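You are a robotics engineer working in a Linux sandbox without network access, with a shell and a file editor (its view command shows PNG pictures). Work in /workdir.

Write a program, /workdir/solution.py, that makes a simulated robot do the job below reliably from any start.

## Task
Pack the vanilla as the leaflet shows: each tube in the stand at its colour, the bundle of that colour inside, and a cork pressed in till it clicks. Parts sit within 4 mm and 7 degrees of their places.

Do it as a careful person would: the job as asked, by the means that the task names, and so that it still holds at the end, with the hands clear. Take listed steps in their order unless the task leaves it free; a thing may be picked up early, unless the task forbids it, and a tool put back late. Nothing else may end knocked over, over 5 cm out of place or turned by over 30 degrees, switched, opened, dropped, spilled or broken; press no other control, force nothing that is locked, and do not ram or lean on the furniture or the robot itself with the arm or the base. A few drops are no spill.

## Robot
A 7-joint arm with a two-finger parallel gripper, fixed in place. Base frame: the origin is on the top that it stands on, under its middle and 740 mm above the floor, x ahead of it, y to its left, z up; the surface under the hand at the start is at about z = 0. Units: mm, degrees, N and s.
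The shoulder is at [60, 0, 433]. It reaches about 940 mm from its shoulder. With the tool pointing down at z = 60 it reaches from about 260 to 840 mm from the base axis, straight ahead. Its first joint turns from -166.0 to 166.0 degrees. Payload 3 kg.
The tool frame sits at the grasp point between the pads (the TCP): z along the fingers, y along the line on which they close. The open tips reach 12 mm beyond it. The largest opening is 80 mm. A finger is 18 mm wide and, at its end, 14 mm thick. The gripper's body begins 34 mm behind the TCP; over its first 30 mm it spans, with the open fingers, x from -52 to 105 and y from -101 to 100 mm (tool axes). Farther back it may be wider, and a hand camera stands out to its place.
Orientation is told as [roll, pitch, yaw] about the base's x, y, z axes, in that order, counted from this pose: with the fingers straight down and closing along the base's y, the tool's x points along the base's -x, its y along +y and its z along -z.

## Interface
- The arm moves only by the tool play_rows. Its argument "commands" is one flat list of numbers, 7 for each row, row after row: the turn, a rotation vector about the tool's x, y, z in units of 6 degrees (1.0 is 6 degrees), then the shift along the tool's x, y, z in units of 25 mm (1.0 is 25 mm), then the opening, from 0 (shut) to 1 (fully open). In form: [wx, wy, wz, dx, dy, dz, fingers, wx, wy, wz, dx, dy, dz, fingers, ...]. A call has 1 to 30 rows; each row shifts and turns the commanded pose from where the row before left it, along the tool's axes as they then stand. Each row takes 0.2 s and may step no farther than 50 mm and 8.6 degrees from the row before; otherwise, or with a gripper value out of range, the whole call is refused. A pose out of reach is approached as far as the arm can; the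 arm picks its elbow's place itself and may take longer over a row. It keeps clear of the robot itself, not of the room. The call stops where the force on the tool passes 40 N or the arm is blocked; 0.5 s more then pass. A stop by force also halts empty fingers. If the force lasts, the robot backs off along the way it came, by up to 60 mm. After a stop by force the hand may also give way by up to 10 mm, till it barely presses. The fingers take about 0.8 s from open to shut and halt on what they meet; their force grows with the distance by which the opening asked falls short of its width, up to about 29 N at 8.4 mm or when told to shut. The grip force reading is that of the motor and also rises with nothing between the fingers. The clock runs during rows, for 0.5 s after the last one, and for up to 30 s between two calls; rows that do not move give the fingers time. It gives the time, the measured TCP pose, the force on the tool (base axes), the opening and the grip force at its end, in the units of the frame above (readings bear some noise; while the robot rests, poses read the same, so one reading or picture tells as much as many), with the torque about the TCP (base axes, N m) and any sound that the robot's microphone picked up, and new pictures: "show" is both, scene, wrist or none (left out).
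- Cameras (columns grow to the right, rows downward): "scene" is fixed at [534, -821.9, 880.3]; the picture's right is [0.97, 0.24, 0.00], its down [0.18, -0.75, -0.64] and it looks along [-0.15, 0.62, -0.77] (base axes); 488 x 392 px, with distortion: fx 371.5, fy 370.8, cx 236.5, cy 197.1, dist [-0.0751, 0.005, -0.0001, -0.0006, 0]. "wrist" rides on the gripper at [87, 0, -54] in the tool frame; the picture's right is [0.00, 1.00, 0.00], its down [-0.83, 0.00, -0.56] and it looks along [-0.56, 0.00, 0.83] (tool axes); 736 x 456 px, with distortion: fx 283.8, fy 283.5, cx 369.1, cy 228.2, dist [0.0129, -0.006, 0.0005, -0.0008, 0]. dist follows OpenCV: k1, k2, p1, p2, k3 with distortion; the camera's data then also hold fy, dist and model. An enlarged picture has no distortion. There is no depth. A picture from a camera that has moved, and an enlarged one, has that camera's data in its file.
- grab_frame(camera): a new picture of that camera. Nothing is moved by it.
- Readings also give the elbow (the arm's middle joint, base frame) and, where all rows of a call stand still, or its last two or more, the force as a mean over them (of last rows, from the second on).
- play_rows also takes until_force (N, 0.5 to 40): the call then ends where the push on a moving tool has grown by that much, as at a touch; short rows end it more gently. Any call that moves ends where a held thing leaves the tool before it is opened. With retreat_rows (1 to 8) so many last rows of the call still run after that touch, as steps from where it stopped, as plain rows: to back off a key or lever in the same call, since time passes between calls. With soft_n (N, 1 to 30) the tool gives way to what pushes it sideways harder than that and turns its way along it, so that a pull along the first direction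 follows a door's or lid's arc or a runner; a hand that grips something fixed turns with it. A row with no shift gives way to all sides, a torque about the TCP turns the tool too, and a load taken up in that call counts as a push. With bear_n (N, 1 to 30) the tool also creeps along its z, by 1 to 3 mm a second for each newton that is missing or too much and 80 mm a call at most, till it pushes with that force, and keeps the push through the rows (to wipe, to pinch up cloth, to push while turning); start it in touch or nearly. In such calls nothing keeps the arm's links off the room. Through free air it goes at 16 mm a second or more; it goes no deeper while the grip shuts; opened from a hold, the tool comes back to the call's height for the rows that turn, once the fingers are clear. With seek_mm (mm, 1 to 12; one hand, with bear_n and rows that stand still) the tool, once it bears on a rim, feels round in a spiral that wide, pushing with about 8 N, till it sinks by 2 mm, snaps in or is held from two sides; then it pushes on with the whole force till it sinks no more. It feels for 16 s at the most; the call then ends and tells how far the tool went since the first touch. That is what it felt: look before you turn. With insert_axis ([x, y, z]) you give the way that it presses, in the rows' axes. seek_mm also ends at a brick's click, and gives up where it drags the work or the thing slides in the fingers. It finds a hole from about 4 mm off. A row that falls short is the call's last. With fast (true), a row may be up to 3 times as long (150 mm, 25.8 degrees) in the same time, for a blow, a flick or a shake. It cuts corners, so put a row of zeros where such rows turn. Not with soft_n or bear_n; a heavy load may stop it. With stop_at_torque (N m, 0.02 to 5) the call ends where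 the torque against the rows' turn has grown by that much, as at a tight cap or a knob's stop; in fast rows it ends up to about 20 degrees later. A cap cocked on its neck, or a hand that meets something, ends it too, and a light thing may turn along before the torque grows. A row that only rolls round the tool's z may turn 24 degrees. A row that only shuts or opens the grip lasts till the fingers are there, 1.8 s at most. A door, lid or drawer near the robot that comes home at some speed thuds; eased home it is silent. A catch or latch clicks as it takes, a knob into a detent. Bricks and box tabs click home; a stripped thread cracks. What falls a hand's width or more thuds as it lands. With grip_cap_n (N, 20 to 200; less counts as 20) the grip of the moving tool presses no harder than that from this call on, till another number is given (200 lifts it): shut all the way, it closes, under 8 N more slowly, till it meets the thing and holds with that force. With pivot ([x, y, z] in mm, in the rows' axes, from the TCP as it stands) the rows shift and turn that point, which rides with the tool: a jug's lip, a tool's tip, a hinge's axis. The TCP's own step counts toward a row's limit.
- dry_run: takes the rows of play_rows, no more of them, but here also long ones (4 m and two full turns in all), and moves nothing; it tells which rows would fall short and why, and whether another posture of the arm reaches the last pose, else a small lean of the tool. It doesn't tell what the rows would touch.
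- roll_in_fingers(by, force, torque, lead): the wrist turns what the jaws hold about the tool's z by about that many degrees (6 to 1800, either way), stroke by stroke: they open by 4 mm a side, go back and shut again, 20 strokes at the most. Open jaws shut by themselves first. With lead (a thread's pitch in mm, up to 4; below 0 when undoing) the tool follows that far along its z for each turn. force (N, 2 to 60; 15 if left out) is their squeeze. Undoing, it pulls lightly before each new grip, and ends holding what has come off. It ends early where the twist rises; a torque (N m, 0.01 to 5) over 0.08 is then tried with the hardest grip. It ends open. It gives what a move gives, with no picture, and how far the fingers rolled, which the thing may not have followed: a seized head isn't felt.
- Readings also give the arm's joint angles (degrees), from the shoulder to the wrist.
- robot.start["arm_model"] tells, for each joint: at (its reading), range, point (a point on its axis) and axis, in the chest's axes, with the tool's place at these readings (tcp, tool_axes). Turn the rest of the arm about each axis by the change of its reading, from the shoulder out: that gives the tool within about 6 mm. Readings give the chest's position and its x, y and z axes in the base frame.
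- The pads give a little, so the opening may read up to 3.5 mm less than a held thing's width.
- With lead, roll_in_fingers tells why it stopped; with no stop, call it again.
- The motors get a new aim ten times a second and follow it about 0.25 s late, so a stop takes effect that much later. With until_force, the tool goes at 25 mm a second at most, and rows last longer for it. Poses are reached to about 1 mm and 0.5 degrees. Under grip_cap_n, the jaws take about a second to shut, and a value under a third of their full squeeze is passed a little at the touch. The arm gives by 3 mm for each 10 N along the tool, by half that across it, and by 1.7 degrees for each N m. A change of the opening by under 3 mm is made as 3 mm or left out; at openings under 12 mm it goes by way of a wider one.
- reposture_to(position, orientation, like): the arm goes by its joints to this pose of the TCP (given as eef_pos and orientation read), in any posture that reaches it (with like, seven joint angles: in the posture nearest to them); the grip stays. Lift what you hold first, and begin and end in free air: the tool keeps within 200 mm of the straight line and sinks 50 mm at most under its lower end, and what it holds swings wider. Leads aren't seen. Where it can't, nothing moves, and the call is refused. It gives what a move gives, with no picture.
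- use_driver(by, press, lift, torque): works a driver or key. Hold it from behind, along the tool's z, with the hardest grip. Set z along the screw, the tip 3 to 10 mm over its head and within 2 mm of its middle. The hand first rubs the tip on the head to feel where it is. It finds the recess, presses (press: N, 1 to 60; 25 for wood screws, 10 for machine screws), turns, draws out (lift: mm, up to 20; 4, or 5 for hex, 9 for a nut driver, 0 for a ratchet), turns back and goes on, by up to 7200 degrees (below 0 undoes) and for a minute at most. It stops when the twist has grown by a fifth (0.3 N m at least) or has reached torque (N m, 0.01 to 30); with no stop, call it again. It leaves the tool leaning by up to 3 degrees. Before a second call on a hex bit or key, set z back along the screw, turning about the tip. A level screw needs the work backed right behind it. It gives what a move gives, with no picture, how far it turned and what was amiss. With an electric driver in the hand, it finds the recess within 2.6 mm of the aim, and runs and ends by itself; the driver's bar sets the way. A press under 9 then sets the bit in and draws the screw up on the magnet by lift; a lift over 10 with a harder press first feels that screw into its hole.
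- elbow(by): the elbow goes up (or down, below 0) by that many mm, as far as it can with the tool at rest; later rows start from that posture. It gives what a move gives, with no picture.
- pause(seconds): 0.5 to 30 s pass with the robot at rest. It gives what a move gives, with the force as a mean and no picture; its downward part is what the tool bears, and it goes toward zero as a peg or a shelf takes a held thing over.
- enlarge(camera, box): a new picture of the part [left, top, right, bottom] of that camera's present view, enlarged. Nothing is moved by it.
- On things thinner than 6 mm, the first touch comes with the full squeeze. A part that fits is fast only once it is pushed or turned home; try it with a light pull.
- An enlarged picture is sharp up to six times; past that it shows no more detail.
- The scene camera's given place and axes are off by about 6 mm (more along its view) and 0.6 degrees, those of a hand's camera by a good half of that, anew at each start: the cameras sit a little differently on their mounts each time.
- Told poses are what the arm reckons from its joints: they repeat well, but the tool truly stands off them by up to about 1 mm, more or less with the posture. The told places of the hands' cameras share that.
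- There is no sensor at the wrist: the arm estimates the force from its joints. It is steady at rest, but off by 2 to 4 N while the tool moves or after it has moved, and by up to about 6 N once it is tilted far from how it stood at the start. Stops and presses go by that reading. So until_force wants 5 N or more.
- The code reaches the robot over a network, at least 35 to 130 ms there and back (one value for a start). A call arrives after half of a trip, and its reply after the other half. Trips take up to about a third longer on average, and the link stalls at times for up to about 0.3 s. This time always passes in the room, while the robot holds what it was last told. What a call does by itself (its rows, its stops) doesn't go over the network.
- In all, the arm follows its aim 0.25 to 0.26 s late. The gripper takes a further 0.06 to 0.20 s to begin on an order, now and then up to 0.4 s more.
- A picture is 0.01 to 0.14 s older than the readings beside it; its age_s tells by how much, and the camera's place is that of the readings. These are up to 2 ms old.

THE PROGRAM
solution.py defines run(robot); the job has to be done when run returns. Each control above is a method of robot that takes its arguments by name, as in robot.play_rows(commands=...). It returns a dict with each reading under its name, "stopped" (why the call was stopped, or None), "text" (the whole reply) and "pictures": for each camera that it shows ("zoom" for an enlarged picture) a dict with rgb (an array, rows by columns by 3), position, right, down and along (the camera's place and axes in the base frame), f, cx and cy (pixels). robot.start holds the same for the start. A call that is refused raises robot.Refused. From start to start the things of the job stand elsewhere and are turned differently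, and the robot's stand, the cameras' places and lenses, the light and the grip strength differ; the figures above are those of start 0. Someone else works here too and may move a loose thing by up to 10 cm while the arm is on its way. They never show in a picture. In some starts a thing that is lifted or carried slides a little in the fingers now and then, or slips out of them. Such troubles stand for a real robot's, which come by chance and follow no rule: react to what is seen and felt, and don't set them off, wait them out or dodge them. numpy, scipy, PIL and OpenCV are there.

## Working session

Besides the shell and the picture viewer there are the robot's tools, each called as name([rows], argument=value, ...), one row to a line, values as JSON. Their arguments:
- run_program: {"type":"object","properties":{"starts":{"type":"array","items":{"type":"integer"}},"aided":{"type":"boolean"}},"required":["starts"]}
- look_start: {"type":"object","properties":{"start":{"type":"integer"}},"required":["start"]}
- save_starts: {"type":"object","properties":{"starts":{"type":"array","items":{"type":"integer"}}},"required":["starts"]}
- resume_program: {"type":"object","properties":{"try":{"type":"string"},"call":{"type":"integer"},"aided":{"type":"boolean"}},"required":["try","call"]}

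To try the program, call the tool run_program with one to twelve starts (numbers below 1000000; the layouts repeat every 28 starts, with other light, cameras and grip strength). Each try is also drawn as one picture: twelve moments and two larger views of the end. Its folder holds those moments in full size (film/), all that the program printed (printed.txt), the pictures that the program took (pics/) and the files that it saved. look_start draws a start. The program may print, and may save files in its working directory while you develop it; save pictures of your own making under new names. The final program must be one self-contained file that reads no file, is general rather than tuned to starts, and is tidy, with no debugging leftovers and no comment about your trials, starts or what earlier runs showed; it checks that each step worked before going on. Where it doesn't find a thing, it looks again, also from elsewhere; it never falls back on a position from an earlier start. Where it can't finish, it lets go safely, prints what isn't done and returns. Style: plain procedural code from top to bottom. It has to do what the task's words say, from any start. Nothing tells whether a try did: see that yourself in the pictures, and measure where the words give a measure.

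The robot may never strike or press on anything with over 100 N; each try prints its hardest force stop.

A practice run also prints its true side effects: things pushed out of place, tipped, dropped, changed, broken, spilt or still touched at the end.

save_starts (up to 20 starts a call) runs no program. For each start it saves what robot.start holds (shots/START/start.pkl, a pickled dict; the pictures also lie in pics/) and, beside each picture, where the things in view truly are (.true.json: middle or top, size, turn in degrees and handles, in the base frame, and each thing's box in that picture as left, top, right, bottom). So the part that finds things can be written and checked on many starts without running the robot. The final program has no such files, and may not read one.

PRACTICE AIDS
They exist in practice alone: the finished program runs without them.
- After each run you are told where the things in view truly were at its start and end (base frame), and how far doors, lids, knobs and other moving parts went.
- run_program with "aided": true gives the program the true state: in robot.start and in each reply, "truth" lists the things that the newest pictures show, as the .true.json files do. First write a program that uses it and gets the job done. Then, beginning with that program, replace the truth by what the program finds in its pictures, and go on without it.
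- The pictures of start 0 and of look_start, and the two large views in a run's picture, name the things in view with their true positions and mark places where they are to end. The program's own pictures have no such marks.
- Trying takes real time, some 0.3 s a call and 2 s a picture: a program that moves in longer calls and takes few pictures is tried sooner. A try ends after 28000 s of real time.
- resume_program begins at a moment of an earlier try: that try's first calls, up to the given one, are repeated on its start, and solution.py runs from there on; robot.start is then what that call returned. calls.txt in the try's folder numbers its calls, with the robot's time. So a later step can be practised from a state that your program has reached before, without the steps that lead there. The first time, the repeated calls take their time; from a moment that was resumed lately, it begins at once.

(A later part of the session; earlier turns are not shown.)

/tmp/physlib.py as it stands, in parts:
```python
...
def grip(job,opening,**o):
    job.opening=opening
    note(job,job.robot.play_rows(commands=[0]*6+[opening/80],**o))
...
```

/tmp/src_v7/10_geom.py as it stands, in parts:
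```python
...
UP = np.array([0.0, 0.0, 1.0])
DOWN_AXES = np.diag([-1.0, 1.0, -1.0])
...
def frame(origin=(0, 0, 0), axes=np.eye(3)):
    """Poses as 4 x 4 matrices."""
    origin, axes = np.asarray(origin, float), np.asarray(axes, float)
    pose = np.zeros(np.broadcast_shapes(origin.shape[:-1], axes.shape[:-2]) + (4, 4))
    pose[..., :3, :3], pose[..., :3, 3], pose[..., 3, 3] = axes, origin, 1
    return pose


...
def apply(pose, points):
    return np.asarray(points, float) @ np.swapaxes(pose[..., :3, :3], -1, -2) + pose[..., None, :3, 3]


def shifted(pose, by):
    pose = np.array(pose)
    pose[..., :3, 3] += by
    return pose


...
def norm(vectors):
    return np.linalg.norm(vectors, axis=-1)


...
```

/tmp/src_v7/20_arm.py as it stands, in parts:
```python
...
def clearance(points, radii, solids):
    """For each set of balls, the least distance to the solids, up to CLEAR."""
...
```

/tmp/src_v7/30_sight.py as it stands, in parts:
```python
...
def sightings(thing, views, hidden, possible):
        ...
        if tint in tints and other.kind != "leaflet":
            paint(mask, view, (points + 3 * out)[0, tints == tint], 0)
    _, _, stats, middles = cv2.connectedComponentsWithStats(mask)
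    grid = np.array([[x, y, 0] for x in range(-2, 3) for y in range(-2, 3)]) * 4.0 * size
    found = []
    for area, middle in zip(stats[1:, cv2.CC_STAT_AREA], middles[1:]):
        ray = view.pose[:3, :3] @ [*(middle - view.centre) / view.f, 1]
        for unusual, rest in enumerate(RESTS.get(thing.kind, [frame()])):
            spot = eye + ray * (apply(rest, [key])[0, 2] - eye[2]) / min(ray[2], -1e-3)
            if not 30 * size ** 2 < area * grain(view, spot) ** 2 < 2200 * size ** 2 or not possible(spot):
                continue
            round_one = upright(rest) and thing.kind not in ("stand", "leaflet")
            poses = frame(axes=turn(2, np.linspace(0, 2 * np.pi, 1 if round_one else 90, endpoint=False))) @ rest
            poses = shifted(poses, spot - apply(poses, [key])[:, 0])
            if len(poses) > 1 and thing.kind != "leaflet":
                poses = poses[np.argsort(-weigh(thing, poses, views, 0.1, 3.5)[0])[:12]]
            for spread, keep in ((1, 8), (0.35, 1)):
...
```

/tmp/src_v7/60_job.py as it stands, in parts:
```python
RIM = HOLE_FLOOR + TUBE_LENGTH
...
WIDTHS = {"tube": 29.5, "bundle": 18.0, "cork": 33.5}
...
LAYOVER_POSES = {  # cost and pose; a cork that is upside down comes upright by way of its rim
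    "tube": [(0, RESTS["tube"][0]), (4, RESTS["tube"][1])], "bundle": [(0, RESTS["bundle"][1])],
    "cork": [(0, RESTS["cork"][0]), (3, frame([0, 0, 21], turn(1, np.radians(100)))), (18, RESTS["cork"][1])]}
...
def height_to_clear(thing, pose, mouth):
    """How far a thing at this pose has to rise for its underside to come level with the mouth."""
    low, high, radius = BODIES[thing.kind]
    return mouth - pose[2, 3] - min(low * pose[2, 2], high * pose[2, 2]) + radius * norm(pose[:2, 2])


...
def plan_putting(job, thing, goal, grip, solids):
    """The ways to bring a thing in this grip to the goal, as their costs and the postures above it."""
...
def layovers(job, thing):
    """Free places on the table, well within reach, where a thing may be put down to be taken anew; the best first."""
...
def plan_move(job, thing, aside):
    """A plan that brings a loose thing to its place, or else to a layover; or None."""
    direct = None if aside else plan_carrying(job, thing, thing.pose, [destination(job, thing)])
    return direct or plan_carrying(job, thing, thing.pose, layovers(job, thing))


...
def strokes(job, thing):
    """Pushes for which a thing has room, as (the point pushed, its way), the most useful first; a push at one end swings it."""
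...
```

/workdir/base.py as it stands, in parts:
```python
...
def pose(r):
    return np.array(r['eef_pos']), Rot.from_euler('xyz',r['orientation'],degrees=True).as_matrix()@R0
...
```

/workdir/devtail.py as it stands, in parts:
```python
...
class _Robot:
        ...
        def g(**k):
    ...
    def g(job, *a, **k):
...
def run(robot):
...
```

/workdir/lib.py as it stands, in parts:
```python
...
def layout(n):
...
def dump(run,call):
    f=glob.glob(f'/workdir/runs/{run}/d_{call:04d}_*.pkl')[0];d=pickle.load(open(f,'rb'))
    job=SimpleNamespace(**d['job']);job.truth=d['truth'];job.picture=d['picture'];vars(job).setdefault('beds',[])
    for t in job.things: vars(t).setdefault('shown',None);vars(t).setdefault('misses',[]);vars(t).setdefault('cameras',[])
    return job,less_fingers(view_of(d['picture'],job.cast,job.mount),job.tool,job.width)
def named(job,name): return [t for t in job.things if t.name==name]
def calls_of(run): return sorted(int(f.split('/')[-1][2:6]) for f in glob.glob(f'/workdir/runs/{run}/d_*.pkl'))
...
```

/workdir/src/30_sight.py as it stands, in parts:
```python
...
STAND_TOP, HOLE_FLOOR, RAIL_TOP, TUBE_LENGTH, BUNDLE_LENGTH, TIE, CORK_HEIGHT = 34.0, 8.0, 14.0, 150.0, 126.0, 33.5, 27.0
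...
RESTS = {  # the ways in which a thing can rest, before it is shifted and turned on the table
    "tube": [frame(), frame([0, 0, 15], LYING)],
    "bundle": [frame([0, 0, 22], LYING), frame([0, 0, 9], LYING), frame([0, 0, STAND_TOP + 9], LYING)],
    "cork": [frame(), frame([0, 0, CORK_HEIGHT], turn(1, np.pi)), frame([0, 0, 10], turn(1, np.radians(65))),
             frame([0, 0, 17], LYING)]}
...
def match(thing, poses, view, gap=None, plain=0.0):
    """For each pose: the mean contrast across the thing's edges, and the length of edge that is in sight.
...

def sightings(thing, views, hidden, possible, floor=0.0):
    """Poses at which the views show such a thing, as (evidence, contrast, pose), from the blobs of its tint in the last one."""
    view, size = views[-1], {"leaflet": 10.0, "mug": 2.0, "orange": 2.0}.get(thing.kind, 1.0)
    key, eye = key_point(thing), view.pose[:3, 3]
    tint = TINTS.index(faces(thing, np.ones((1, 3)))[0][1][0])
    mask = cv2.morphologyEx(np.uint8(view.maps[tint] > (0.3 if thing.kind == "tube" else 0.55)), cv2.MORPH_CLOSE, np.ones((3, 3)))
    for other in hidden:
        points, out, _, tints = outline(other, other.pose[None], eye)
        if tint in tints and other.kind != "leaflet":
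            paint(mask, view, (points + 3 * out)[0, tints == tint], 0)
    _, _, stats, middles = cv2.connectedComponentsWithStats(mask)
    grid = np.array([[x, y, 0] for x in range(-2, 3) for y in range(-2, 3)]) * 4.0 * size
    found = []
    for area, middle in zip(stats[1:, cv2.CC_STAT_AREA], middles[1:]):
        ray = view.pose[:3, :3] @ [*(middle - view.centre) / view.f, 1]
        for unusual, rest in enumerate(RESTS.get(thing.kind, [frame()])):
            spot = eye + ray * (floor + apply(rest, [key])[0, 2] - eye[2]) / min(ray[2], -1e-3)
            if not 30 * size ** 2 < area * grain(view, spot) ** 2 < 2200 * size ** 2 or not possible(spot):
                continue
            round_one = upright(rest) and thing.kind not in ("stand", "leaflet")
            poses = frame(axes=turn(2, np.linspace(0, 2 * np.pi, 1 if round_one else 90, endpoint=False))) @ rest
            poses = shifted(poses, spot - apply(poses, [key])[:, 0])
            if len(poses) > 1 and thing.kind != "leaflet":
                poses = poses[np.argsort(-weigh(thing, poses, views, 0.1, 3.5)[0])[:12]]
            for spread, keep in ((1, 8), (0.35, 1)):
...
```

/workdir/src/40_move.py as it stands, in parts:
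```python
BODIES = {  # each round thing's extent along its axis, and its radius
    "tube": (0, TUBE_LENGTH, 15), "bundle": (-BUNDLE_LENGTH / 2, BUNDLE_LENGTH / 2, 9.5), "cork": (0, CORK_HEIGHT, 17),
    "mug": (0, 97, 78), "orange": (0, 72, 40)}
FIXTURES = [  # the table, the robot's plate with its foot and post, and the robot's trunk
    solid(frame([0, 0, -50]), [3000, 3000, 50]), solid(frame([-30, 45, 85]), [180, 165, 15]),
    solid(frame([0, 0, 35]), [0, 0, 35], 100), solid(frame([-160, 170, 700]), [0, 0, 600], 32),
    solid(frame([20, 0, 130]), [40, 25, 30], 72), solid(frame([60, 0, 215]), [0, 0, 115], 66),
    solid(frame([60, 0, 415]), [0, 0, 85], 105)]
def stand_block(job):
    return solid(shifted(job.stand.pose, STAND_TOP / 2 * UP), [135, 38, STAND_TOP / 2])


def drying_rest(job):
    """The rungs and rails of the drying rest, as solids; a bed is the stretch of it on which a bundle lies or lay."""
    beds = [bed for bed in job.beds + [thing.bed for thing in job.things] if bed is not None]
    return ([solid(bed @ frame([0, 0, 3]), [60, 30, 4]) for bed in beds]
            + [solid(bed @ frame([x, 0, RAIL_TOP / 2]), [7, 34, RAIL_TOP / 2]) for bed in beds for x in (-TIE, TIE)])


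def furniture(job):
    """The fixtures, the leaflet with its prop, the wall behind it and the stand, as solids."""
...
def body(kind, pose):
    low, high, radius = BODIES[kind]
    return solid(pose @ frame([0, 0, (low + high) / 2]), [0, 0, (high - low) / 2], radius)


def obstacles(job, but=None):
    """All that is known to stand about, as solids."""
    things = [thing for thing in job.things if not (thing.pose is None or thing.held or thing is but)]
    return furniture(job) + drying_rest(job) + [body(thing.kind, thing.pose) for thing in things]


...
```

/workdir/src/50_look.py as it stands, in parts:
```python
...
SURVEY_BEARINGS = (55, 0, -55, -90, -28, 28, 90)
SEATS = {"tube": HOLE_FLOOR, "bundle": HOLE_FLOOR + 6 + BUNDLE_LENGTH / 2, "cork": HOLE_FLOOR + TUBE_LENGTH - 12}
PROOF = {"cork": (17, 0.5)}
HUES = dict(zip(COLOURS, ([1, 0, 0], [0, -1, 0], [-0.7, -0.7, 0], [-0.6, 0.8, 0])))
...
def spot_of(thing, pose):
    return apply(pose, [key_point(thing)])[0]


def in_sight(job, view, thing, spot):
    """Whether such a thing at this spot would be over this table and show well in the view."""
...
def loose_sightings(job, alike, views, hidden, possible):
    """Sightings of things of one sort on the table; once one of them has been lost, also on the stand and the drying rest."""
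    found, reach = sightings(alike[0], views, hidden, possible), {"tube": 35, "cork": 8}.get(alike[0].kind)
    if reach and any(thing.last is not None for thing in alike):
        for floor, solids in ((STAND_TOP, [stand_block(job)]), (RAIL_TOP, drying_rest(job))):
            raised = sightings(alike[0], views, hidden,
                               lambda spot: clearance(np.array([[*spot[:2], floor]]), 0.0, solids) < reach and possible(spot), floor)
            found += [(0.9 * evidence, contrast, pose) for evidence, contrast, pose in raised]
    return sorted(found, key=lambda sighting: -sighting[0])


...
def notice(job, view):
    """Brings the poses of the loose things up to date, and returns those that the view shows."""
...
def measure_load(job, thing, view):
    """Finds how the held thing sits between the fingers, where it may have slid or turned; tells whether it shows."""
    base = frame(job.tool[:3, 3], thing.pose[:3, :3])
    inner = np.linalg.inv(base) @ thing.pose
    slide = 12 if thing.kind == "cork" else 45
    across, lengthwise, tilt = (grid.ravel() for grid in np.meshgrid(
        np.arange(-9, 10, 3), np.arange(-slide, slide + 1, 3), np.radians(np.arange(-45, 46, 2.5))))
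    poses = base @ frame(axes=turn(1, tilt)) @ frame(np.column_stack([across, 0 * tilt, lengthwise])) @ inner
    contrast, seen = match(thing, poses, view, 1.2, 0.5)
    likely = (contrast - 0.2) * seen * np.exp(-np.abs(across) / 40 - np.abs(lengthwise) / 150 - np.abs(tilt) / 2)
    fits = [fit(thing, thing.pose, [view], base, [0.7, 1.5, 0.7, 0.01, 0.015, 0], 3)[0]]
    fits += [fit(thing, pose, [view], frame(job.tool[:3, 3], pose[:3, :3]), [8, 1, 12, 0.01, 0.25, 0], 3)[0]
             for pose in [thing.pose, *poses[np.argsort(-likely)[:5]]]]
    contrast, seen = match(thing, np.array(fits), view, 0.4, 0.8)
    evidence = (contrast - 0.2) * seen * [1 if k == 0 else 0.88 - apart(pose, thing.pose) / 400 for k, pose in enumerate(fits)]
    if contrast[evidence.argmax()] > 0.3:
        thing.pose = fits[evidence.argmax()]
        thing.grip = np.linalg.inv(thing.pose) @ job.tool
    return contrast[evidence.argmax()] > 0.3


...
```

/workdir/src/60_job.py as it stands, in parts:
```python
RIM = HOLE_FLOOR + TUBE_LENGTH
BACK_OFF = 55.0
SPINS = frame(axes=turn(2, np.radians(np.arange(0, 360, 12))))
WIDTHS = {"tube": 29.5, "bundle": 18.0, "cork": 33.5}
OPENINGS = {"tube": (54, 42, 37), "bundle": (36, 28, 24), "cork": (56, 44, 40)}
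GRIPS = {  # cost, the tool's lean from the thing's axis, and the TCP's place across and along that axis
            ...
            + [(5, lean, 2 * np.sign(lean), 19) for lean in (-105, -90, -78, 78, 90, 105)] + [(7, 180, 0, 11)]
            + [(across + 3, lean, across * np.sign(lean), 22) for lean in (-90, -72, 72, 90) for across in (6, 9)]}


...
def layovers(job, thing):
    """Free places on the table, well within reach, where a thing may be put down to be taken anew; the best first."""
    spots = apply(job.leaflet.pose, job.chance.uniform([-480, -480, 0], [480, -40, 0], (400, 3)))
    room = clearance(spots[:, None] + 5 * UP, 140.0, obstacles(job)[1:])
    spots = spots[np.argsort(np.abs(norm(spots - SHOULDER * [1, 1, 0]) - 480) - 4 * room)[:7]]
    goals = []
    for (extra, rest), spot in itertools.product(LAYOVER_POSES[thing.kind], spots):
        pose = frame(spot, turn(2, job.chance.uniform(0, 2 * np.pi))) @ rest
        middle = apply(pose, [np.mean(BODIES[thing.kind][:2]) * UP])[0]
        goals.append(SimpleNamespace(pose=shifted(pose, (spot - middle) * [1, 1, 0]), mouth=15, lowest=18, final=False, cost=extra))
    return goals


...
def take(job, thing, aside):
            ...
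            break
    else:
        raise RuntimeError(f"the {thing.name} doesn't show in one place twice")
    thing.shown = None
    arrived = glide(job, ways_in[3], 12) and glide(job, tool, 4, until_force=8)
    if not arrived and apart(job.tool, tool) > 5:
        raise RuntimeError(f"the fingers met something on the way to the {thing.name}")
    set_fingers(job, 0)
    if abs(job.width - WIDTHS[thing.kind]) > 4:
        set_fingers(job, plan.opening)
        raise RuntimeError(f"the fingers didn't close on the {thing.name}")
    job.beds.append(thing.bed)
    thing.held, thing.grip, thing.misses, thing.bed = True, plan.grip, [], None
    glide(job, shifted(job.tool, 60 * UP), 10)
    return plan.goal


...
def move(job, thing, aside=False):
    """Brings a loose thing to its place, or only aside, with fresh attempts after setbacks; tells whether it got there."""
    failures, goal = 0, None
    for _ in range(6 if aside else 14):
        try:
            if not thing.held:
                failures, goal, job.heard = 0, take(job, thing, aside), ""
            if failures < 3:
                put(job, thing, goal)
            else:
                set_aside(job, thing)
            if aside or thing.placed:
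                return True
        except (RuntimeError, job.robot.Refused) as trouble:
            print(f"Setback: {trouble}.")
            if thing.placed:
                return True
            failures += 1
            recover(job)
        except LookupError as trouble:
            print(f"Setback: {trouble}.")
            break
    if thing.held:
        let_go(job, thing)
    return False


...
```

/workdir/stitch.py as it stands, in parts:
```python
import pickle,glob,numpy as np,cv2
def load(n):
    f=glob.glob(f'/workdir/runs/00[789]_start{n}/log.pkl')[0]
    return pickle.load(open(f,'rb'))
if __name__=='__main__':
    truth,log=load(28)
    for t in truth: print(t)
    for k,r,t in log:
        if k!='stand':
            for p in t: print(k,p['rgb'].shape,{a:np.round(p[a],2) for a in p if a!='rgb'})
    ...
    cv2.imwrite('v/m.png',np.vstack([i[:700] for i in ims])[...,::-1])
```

View /workdir/v/m.png

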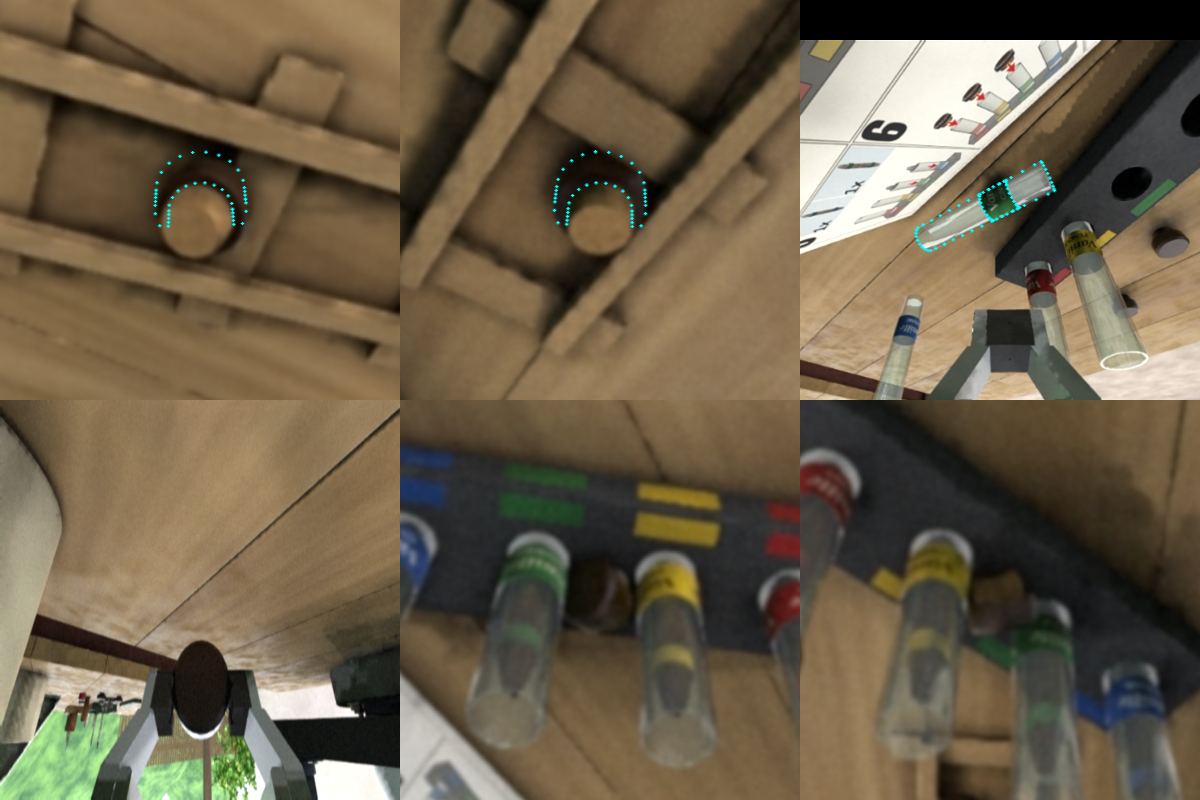

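```bash
cd /workdir && export OMP_NUM_THREADS=1 OPENBLAS_NUM_THREADS=1 && cat > tstat.py <<'E'
from lib import *
import re
from multiprocessing import Pool
def one(run):
    L=open(f'runs/{run}/trace.txt').read();C=[];M=[]
    for m in re.finditer(r'c(\d+)\] +measure_load cork',L):
        c=int(m.group(1))
        try: job,v=dump(run,c)
        except Exception: continue
        t=[t for t in job.things if t.held][0];tr=[x for x in job.truth if 'cork' in x['name']]
        if not tr: continue
        x=min(tr,key=lambda x:norm(x['centre']-t.pose[:3,3]))
        if norm(x['centre']-t.pose[:3,3])>45: continue
        measure_load(job,t,v);con,seen=match(t,t.pose[None],v,.4,.8);con2,_=match(t,t.pose[None],v,.8,0)
        C.append((run[2:],c,round(abs(np.degrees(np.arccos(t.pose[2,2].clip(-1,1)))-x['tilt'])),round(float(norm(apply(t.pose,[13.5*UP])[0]-x['centre'])),1),round(float(con[0]),2),round(float(con2[0]),2),job.width,t.last is not None))
    for m in re.finditer(r'c(\d+)\] +notice .*(mug|orange)@',L):
        c=int(m.group(1))
        if m.group(2)=='orange' and c%6: continue
        try: job,v=dump(run,c)
        except Exception: continue
        t=named(job,m.group(2))[0];tr=[x for x in layout(int(run.split('start')[1])) if t.kind in x['name']]+[x for x in job.truth if t.kind in x['name']]
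        for e,con,p in sightings(t,[v],[job.stand],lambda s:in_sight(job,v,t,s))[:1]:
            s=spot_of(t,p);M.append((t.kind,run[2:],c,round(min([norm(x['centre']-s) for x in tr]+[999])),round(e),round(con,2),round(float(match(t,p[None],v)[1][0])),round(float(clearance(s[None],0.,furniture(job)[1:])))))
    return C,M
if __name__=='__main__':
    runs=[f.split('/')[-2] for f in sorted(glob.glob('runs/0[23]*/trace.txt')) if f>'runs/021']
    with Pool(2) as p: R=p.map(one,runs,1)
    C=sum((r[0] for r in R),[]);M=sum((r[1] for r in R),[])
    good=[c for c in C if c[2]<10 and c[3]<4]
    print('good',len(good),np.percentile([c[4] for c in good],[0,2,10,50,100]),np.percentile([c[5] for c in good],[0,2,10,50,100]),np.percentile([c[6] for c in good],[0,2,50,98,100]))
    for c in C:
        if c not in good or c[4]<.5: print(c)
    for k in ('mug','orange'):
        T=[m for m in M if m[0]==k and m[3]<40];print(k,'true',len(T),*[np.percentile([m[j] for m in T],[0,10,50,100]).round(2) for j in (4,5,6,7)] if T else '')
        for m in [m for m in M if m[0]==k and m[3]>=40][:25]: print(m)
E
timeout 500 python3 tstat.py
```

```text
good 218 [0.5    0.5434 0.6    0.695  0.83  ] [-0.08  -0.05   0.164  0.31   0.52 ] [32.5 32.6 32.9 33.3 33.4]
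('6_start49', 358, 1, 4.9, 0.6, 0.14, 33.0, True)
('0_start56', 591, 2, 5.4, 0.62, 0.16, 33.4, True)
('0_start56', 594, 3, 5.6, 0.63, 0.12, 33.4, True)
('0_start56', 597, 3, 5.2, 0.62, 0.2, 33.4, True)
('0_start58', 499, 82, 14.6, 0.37, 0.25, 34.0, True)
('0_start58', 503, 78, 11.4, 0.41, 0.13, 34.0, True)
('0_start58', 506, 71, 8.2, 0.45, 0.11, 34.0, True)
('0_start58', 509, 72, 8.0, 0.46, 0.16, 34.0, True)
('0_start58', 512, 72, 8.8, 0.5, 0.16, 34.0, True)
('0_start59', 679, 6, 4.3, 0.7, 0.39, 33.1, True)
mug true 54 [ 17.   30.3  70.  126. ] [0.36 0.5  0.61 0.83] [ 53.   99.3 288.5 348. ] [40. 40. 40. 40.]
('mug', '1_start61', 147, 53, -7, np.float64(0.23), 111, 40)
('mug', '1_start62', 39, 999, 14, np.float64(0.35), 264, 40)
('mug', '1_start63', 450, 47, -10, np.float64(0.22), 127, 40)
('mug', '1_start64', 38, 999, -40, np.float64(0.12), 222, 40)
('mug', '1_start64', 38, 999, -40, np.float64(0.12), 222, 40)
('mug', '1_start64', 88, 512, -53, np.float64(0.15), 348, 40)
('mug', '1_start65', 40, 999, -24, np.float64(0.16), 173, 9)
('mug', '1_start65', 60, 410, -48, np.float64(0.15), 308, 40)
('mug', '1_start66', 36, 403, -29, np.float64(0.19), 266, 40)
('mug', '2_start67', 229, 999, 16, np.float64(0.47), 92, -14)
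('mug', '2_start68', 49, 479, -30, np.float64(0.18), 251, 22)
('mug', '2_start68', 96, 156, -29, np.float64(0.2), 296, 40)
('mug', '2_start68', 303, 999, 31, np.float64(0.51), 151, 40)
('mug', '2_start69', 151, 82, -15, np.float64(0.2), 145, 40)
('mug', '2_start69', 431, 999, 120, np.float64(0.64), 354, 40)
('mug', '6_start40', 432, 999, 61, np.float64(0.65), 174, 40)
('mug', '6_start45', 35, 999, -14, np.float64(0.26), 326, 23)
('mug', '6_start45', 35, 999, -14, np.float64(0.26), 326, 23)
('mug', '6_start45', 115, 999, 122, np.float64(0.65), 352, 40)
('mug', '6_start45', 460, 999, 39, np.float64(0.47), 231, 40)
('mug', '6_start45', 463, 999, 78, np.float64(0.57), 285, 40)
('mug', '6_start45', 576, 999, 54, np.float64(0.54), 231, 40)
('mug', '6_start48', 45, 115, -34, np.float64(0.17), 257, 40)
('mug', '6_start48', 368, 350, 47, np.float64(0.56), 179, -13)
('mug', '6_start49', 42, 313, -36, np.float64(0.15), 244, 40)
orange true 9 [ 5.  10.6 23.  37. ] [0.34 0.36 0.47 0.67] [ 51.   59.8 139.  212. ] [40. 40. 40. 40.]
('orange', '1_start62', 168, 999, 29, np.float64(0.57), 109, 40)
('orange', '2_start73', 552, 999, 28, np.float64(0.52), 128, 40)
('orange', '6_start40', 246, 999, 49, np.float64(0.55), 198, 40)
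('orange', '6_start40', 588, 999, 32, np.float64(0.46), 201, 40)
('orange', '6_start45', 588, 999, 28, np.float64(0.52), 123, 40)
('orange', '6_start54', 450, 999, 24, np.float64(0.42), 198, 40)
('orange', '6_start55', 396, 999, 55, np.float64(0.82), 106, 40)
('orange', '0_start56', 414, 999, 47, np.float64(0.59), 165, 40)
('orange', '0_start59', 42, 999, 20, np.float64(0.65), 56, 40)
('orange', '0_start59', 48, 999, 30, np.float64(0.76), 65, 40)
('orange', '0_start59', 264, 999, 14, np.float64(0.53), 60, 40)
('orange', '0_start59', 618, 999, 46, np.float64(0.53), 201, 40)
('orange', '0_start71', 240, 999, 58, np.float64(0.69), 149, 36)
('orange', '0_start77', 408, 999, 20, np.float64(0.4), 189, 40)
('orange', '0_start77', 636, 999, 49, np.float64(0.65), 143, 40)
('orange', '0_start77', 642, 999, 27, np.float64(0.44), 195, 40)
('orange', '0_start77', 762, 999, 25, np.float64(0.49), 129, 40)
```

```bash
cd /workdir && export OMP_NUM_THREADS=1 OPENBLAS_NUM_THREADS=1 && python3 - <<'E'
def sub(f,a,b):
    s=open(f).read(); assert s.count(a)==1,(f,a,s.count(a)); open(f,'w').write(s.replace(a,b))
S,M,L,J='src/30_sight.py','src/40_move.py','src/50_look.py','src/60_job.py'
sub(S,'def sightings(thing, views, hidden, possible, floor=0.0):','def sightings(thing, views, hidden, possible, rests=None):')
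sub(S,'enumerate(RESTS.get(thing.kind, [frame()]))','enumerate(rests or RESTS.get(thing.kind, [frame()]))')
sub(S,'(floor + apply(rest, [key])[0, 2] - eye[2])','(apply(rest, [key])[0, 2] - eye[2])')
sub(L,'''    """Sightings of things of one sort on the table; once one of them has been lost, also on the stand and the drying rest."""
    found, reach = sightings(alike[0], views, hidden, possible), {"tube": 35, "cork": 8}.get(alike[0].kind)
    if reach and any(thing.last is not None for thing in alike):
        for floor, solids in ((STAND_TOP, [stand_block(job)]), (RAIL_TOP, drying_rest(job))):
            raised = sightings(alike[0], views, hidden,
                               lambda spot: clearance(np.array([[*spot[:2], floor]]), 0.0, solids) < reach and possible(spot), floor)
            found += [(0.9 * evidence, contrast, pose) for evidence, contrast, pose in raised]
    return sorted(found, key=lambda sighting: -sighting[0])
''','''    """Sightings of things of one sort as they usually rest and, once one of them has been lost, as they may after a fall."""
    thing = alike[0]
    found = sightings(thing, views, hidden, possible)
    if not thing.slot:
        return [one for one in found if clearance(spot_of(thing, one[2])[None], 0.0, furniture(job)) > 28]
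    if any(other.last is not None for other in alike):
        tubes = [body("tube", other.pose) for other in job.things if other.kind == "tube" and other.placed]
        ledges = {"tube": [(RAIL_TOP, drying_rest(job))], "bundle": [(0, FIXTURES[:1])],
                  "cork": [(RAIL_TOP, drying_rest(job)), (RIM - 4, tubes)]}
        for floor, solids in ledges[thing.kind] + [(STAND_TOP, [stand_block(job)])]:
            def borne(spot):
                return clearance(np.array([[*spot[:2], floor]]), 0.0, solids) < (35 if thing.kind == "tube" else 8) and possible(spot)

            rests = [shifted(rest, floor * UP) for rest in (ON_END if thing.kind == "bundle" else RESTS[thing.kind])]
            found += [(0.9 * evidence, contrast, pose) for evidence, contrast, pose in sightings(thing, views, hidden, borne, rests)]
    return sorted(found, key=lambda sighting: -sighting[0])
''')
sub(L,'''SEATS = {"tube": HOLE_FLOOR, "bundle": HOLE_FLOOR + 6 + BUNDLE_LENGTH / 2, "cork": HOLE_FLOOR + TUBE_LENGTH - 12}
''','''RIM = HOLE_FLOOR + TUBE_LENGTH
SEATS = {"tube": HOLE_FLOOR, "bundle": HOLE_FLOOR + 6 + BUNDLE_LENGTH / 2, "cork": RIM - 12}
ON_END = [frame(BUNDLE_LENGTH / 2 * UP, axes) for axes in (np.eye(3), DOWN_AXES)]
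''')
sub(J,'RIM = HOLE_FLOOR + TUBE_LENGTH\n','')
sub(L,'''    if contrast[evidence.argmax()] > 0.3:
        thing.pose = fits[evidence.argmax()]
        thing.grip = np.linalg.inv(thing.pose) @ job.tool
    return contrast[evidence.argmax()] > 0.3
''','''    shows = contrast[evidence.argmax()] > (0.46 if thing.kind == "cork" else 0.3)
    if shows:
        thing.pose = fits[evidence.argmax()]
        thing.grip = np.linalg.inv(thing.pose) @ job.tool
    return shows
''')
sub(J,'''for lean in (-90, -72, 72, 90) for across in (6, 9)]}''','''for lean in (-90, -72, 72, 90) for across in (6, 9)]
            + [(9, lean, 0, height) for lean in (-135, 135, 180) for height in (1, -3)]}''')
sub(J,'''    if abs(job.width - WIDTHS[thing.kind]) > 4:
''','''    by_stem = thing.kind == "cork" and plan.grip[2, 3] < 3
    if abs(job.width - (STEM_WIDTH if by_stem else WIDTHS[thing.kind])) > 4:
''')
sub(J,'''OPENINGS = {''','''STEM_WIDTH = 23.5
OPENINGS = {''')
sub(J,'[-480, -480, 0], [480, -40, 0]','[-380, -480, 0], [380, -40, 0]')
sub(J,'''    goals = []
    for (extra, rest), spot in itertools.product(LAYOVER_POSES[thing.kind], spots):
''','''    goals, rests = [], LAYOVER_POSES[thing.kind]
    if thing.held:
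        hanging = frame(axes=DOWN_AXES) @ np.linalg.inv(thing.grip)
        rests = rests + [(20, shifted(hanging, max(18, height_to_clear(thing, hanging, 0)) * UP))]
    for (extra, rest), spot in itertools.product(rests, spots):
''')
sub(J,'            if failures < 3:\n','            if failures < (3 if goal.final else 1):\n')
E
cat > tv.py <<'E'
import lib
from lib import *
def show(job,t): return t.pose is not None and (apply(t.pose,[np.mean(BODIES[t.kind][:2])*UP])[0].round(),t.pose[:3,2].round(2),round(t.evidence))
for run,c in (('030_start72',545),('030_start77',437)):
    job,v=dump(run,c);notice(job,v);t=[t for t in job.things if not t.placed][0];p=plan_move(job,t,False)
    print(run,p and (p.cost,p.grip[:3,3],p.tool[:3,2:].T.round(2),p.opening,p.goal.cost))
job,v=dump('030_start58',745);notice(job,v);print('mug',named(job,'mug')[0].pose)
for run,a,b,k in (('030_start58',558,600,9),('030_start71',221,270,5)):
    job=None
    for c in [c for c in calls_of(run) if a<c<b]:
        j,v=dump(run,c);job=job or j;t=job.things[k];t0=time.time();s=notice(job,v);print(run,c,any(x is t for x in s),show(job,t),round(time.time()-t0,1))
    print([x for x in j.truth if t.kind in x['name']][:4]);p=t.pose is not None and plan_move(job,t,False);print(p and (p.cost,p.grip[:3,3],p.tool[:3,2:].T.round(2),p.opening,p.goal.cost))
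job,v=dump('030_start59',679);t=job.things[11];measure_load(job,t,v)
print([(g.cost,bool(np.isfinite(plan_putting(job,t,g,t.grip,obstacles(job))[0]).any())) for g in layovers(job,t)][::3])
job,v=dump('030_start71',134);notice(job,v);t=job.things[2];S=strokes(job,t);print(len(S),[(p.round(),w.round()) for p,w in S][:12])
print([(x.name,x.pose[:3,3].round()) for x in job.things if x.pose is not None],job.leaflet.pose[:3,[0,3]].T.round(2))
E
timeout 400 python3 tv.py
```

```text
030_start72 (np.float64(28.329403687088057), array([ 0.,  0., -3.]), array([[   0.  ,    0.  ,   -1.  ],
       [ 334.89, -568.04,   30.  ]]), 56, 18)
030_start77 (np.float64(30.00607917287627), array([ 0.,  0., -3.]), array([[-7.0000e-02,  7.0000e-01, -7.1000e-01],
       [ 6.1215e+02,  3.1680e+02,  3.0000e+01]]), 56, 18)
mug None
030_start58 560 False False 4.7
030_start58 566 False False 1.6
030_start58 569 False False 4.7
030_start58 573 False False 2.8
030_start58 580 False False 0.8
030_start58 583 False False 0.2
030_start58 587 False False 3.5
030_start58 593 False False 0.1
030_start58 599 False False 1.1
[{'name': 'cork stopper', 'centre': [422.0, 557.0, 13.0], 'size': [34.0, 34.0, 27.0], 'yaw': -35.0, 'tilt': 0, 'foot_top_z': [0.0, 27.0]}, {'name': 'cork stopper', 'centre': [266.0, 520.0, 171.0], 'size': [34.0, 34.0, 27.0], 'yaw': 67.0, 'tilt': 83, 'foot_top_z': [150.0, 192.0]}, {'name': 'cork stopper', 'centre': [235.0, 459.0, 159.0], 'size': [34.0, 34.0, 27.0], 'yaw': -24.0, 'tilt': 0, 'foot_top_z': [146.0, 173.0]}, {'name': 'cork stopper', 'centre': [351.0, 97.0, 13.0], 'size': [34.0, 34.0, 27.0], 'yaw': -120.0, 'tilt': 0, 'foot_top_z': [0.0, 27.0]}]
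False
030_start71 227 True (array([360., 587.,  97.]), array([0., 0., 1.]), 42) 3.3
030_start71 233 False (array([360., 587.,  97.]), array([0., 0., 1.]), 42) 4.2
030_start71 236 True (array([360., 588.,  97.]), array([-0.  , -0.01,  1.  ]), 31) 3.2
030_start71 240 False (array([360., 588.,  97.]), array([-0.  , -0.01,  1.  ]), 31) 2.8
030_start71 244 False (array([360., 588.,  97.]), array([-0.  , -0.01,  1.  ]), 31) 0.3
030_start71 247 False (array([360., 588.,  97.]), array([-0.  , -0.01,  1.  ]), 31) 1.2
030_start71 251 False (array([360., 588.,  97.]), array([-0.  , -0.01,  1.  ]), 31) 1.2
030_start71 256 False (array([360., 588.,  97.]), array([-0.  , -0.01,  1.  ]), 31) 1.1
030_start71 260 False (array([360., 588.,  97.]), array([-0.  , -0.01,  1.  ]), 31) 0.4
030_start71 266 False (array([360., 588.,  97.]), array([-0.  , -0.01,  1.  ]), 31) 4.8
[{'name': 'red tied vanilla bundle', 'centre': [315.0, 627.0, 77.0], 'size': [19.0, 16.0, 126.0], 'yaw': 7.0, 'tilt': 180, 'foot_top_z': [14.0, 140.0]}, {'name': 'yellow tied vanilla bundle', 'centre': [361.0, 587.0, 97.0], 'size': [19.0, 16.0, 126.0], 'yaw': 114.0, 'tilt': 0, 'foot_top_z': [34.0, 160.0]}, {'name': 'green tied vanilla bundle', 'centre': [285.0, 174.0, 22.0], 'size': [19.0, 16.0, 126.0], 'yaw': -99.0, 'tilt': 90, 'foot_top_z': [14.0, 30.0]}, {'name': 'blue tied vanilla bundle', 'centre': [301.0, 277.0, 22.0], 'size': [19.0, 16.0, 126.0], 'yaw': -99.0, 'tilt': 90, 'foot_top_z': [14.0, 30.0]}]
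(np.float64(3.3602194020251637), array([-8.5,  0. , 34. ]), array([[-4.9000e-01, -2.2000e-01, -8.4000e-01],
       [ 3.6749e+02,  5.9098e+02,  1.3084e+02]]), 36, 0)
[(0, False), (0, False), (0, False), (3, False), (3, False), (18, False), (18, False), (20, True), (20, True), (20, True)]
20 [(array([401., 572.,  14.]), array([ 15., -53.,   0.])), (array([425., 672.,  14.]), array([-47., -29.,   0.])), (array([401., 572.,  14.]), array([ 29., -47.,   0.])), (array([425., 672.,  14.]), array([-53., -15.,   0.])), (array([425., 672.,  14.]), array([-55.,  -1.,   0.])), (array([425., 672.,  14.]), array([-53.,  13.,   0.])), (array([425., 672.,  14.]), array([-48.,  26.,   0.])), (array([425., 672.,  14.]), array([-40.,  38.,   0.])), (array([425., 672.,  14.]), array([-29.,  47.,   0.])), (array([413., 622.,  14.]), array([-15.,  53.,   0.])), (array([425., 672.,  14.]), array([-15.,  53.,   0.])), (array([413., 622.,  14.]), array([-1., 55.,  0.]))]
[('red tube', array([316., 627.,   8.])), ('yellow tube', array([333., 563.,   8.])), ('green tube', array([396., 549.,  15.])), ('blue tube', array([364., 826.,   0.])), ('red bundle', array([294., 226.,  22.])), ('yellow bundle', array([309., 328.,  22.])), ('green bundle', array([287., 175.,  22.])), ('blue bundle', array([302., 277.,  22.])), ('cork', array([186., 318.,   0.])), ('cork', array([140., 599.,  -0.])), ('cork', array([346.,  64.,  -0.])), ('cork', array([231., 502.,   0.])), ('mug', array([508., 806.,  -0.])), ('orange', array([604.,  58.,   0.]))] [[-5.0000e-02 -1.0000e+00  0.0000e+00]
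 [ 4.4853e+02  4.7499e+02 -0.0000e+00]]
```

```bash
cd /workdir && ls && ls runs | tail -5 && wc -l src/* && cat build.sh
```

```text
base.py
build.sh
ccol.py
cstat.py
devtail.py
exp.sh
inhand.py
kin.py
lib.py
mont.py
ov.py
pics
rect.py
runs
scork.py
shots
solution.py
src
start0
stitch.py
t.py
t97.py
tcork.py
tgroup.py
thand.py
theld.py
toff.py
tplan.py
tpush.py
tr.sh
tseat.py
tseat2.py
tset.py
tshallow.py
tstat.py
tsurvey.py
ttrack.py
tv.py
v
030_start59
030_start71
030_start72
030_start74
030_start77
   89 src/10_geom.py
  194 src/20_arm.py
  372 src/30_sight.py
  122 src/40_move.py
  319 src/50_look.py
  393 src/60_job.py
 1489 total
#!/bin/bash
cd /workdir
python3 - "$1" "${2:-dict()}" <<'PY'
import glob,sys
parts=[open(f).read().strip('\n') for f in sorted(glob.glob('src/*.py'))]
text='\n\n\n'.join(parts)+'\n'
if sys.argv[1]=='dev': text+=open('devtail.py').read()+'_DROPS = '+sys.argv[2]+'\n'
open('solution.py','w').write(text)
PY
python3 -c "import ast;ast.parse(open('/workdir/solution.py').read())" && wc -l solution.py
```

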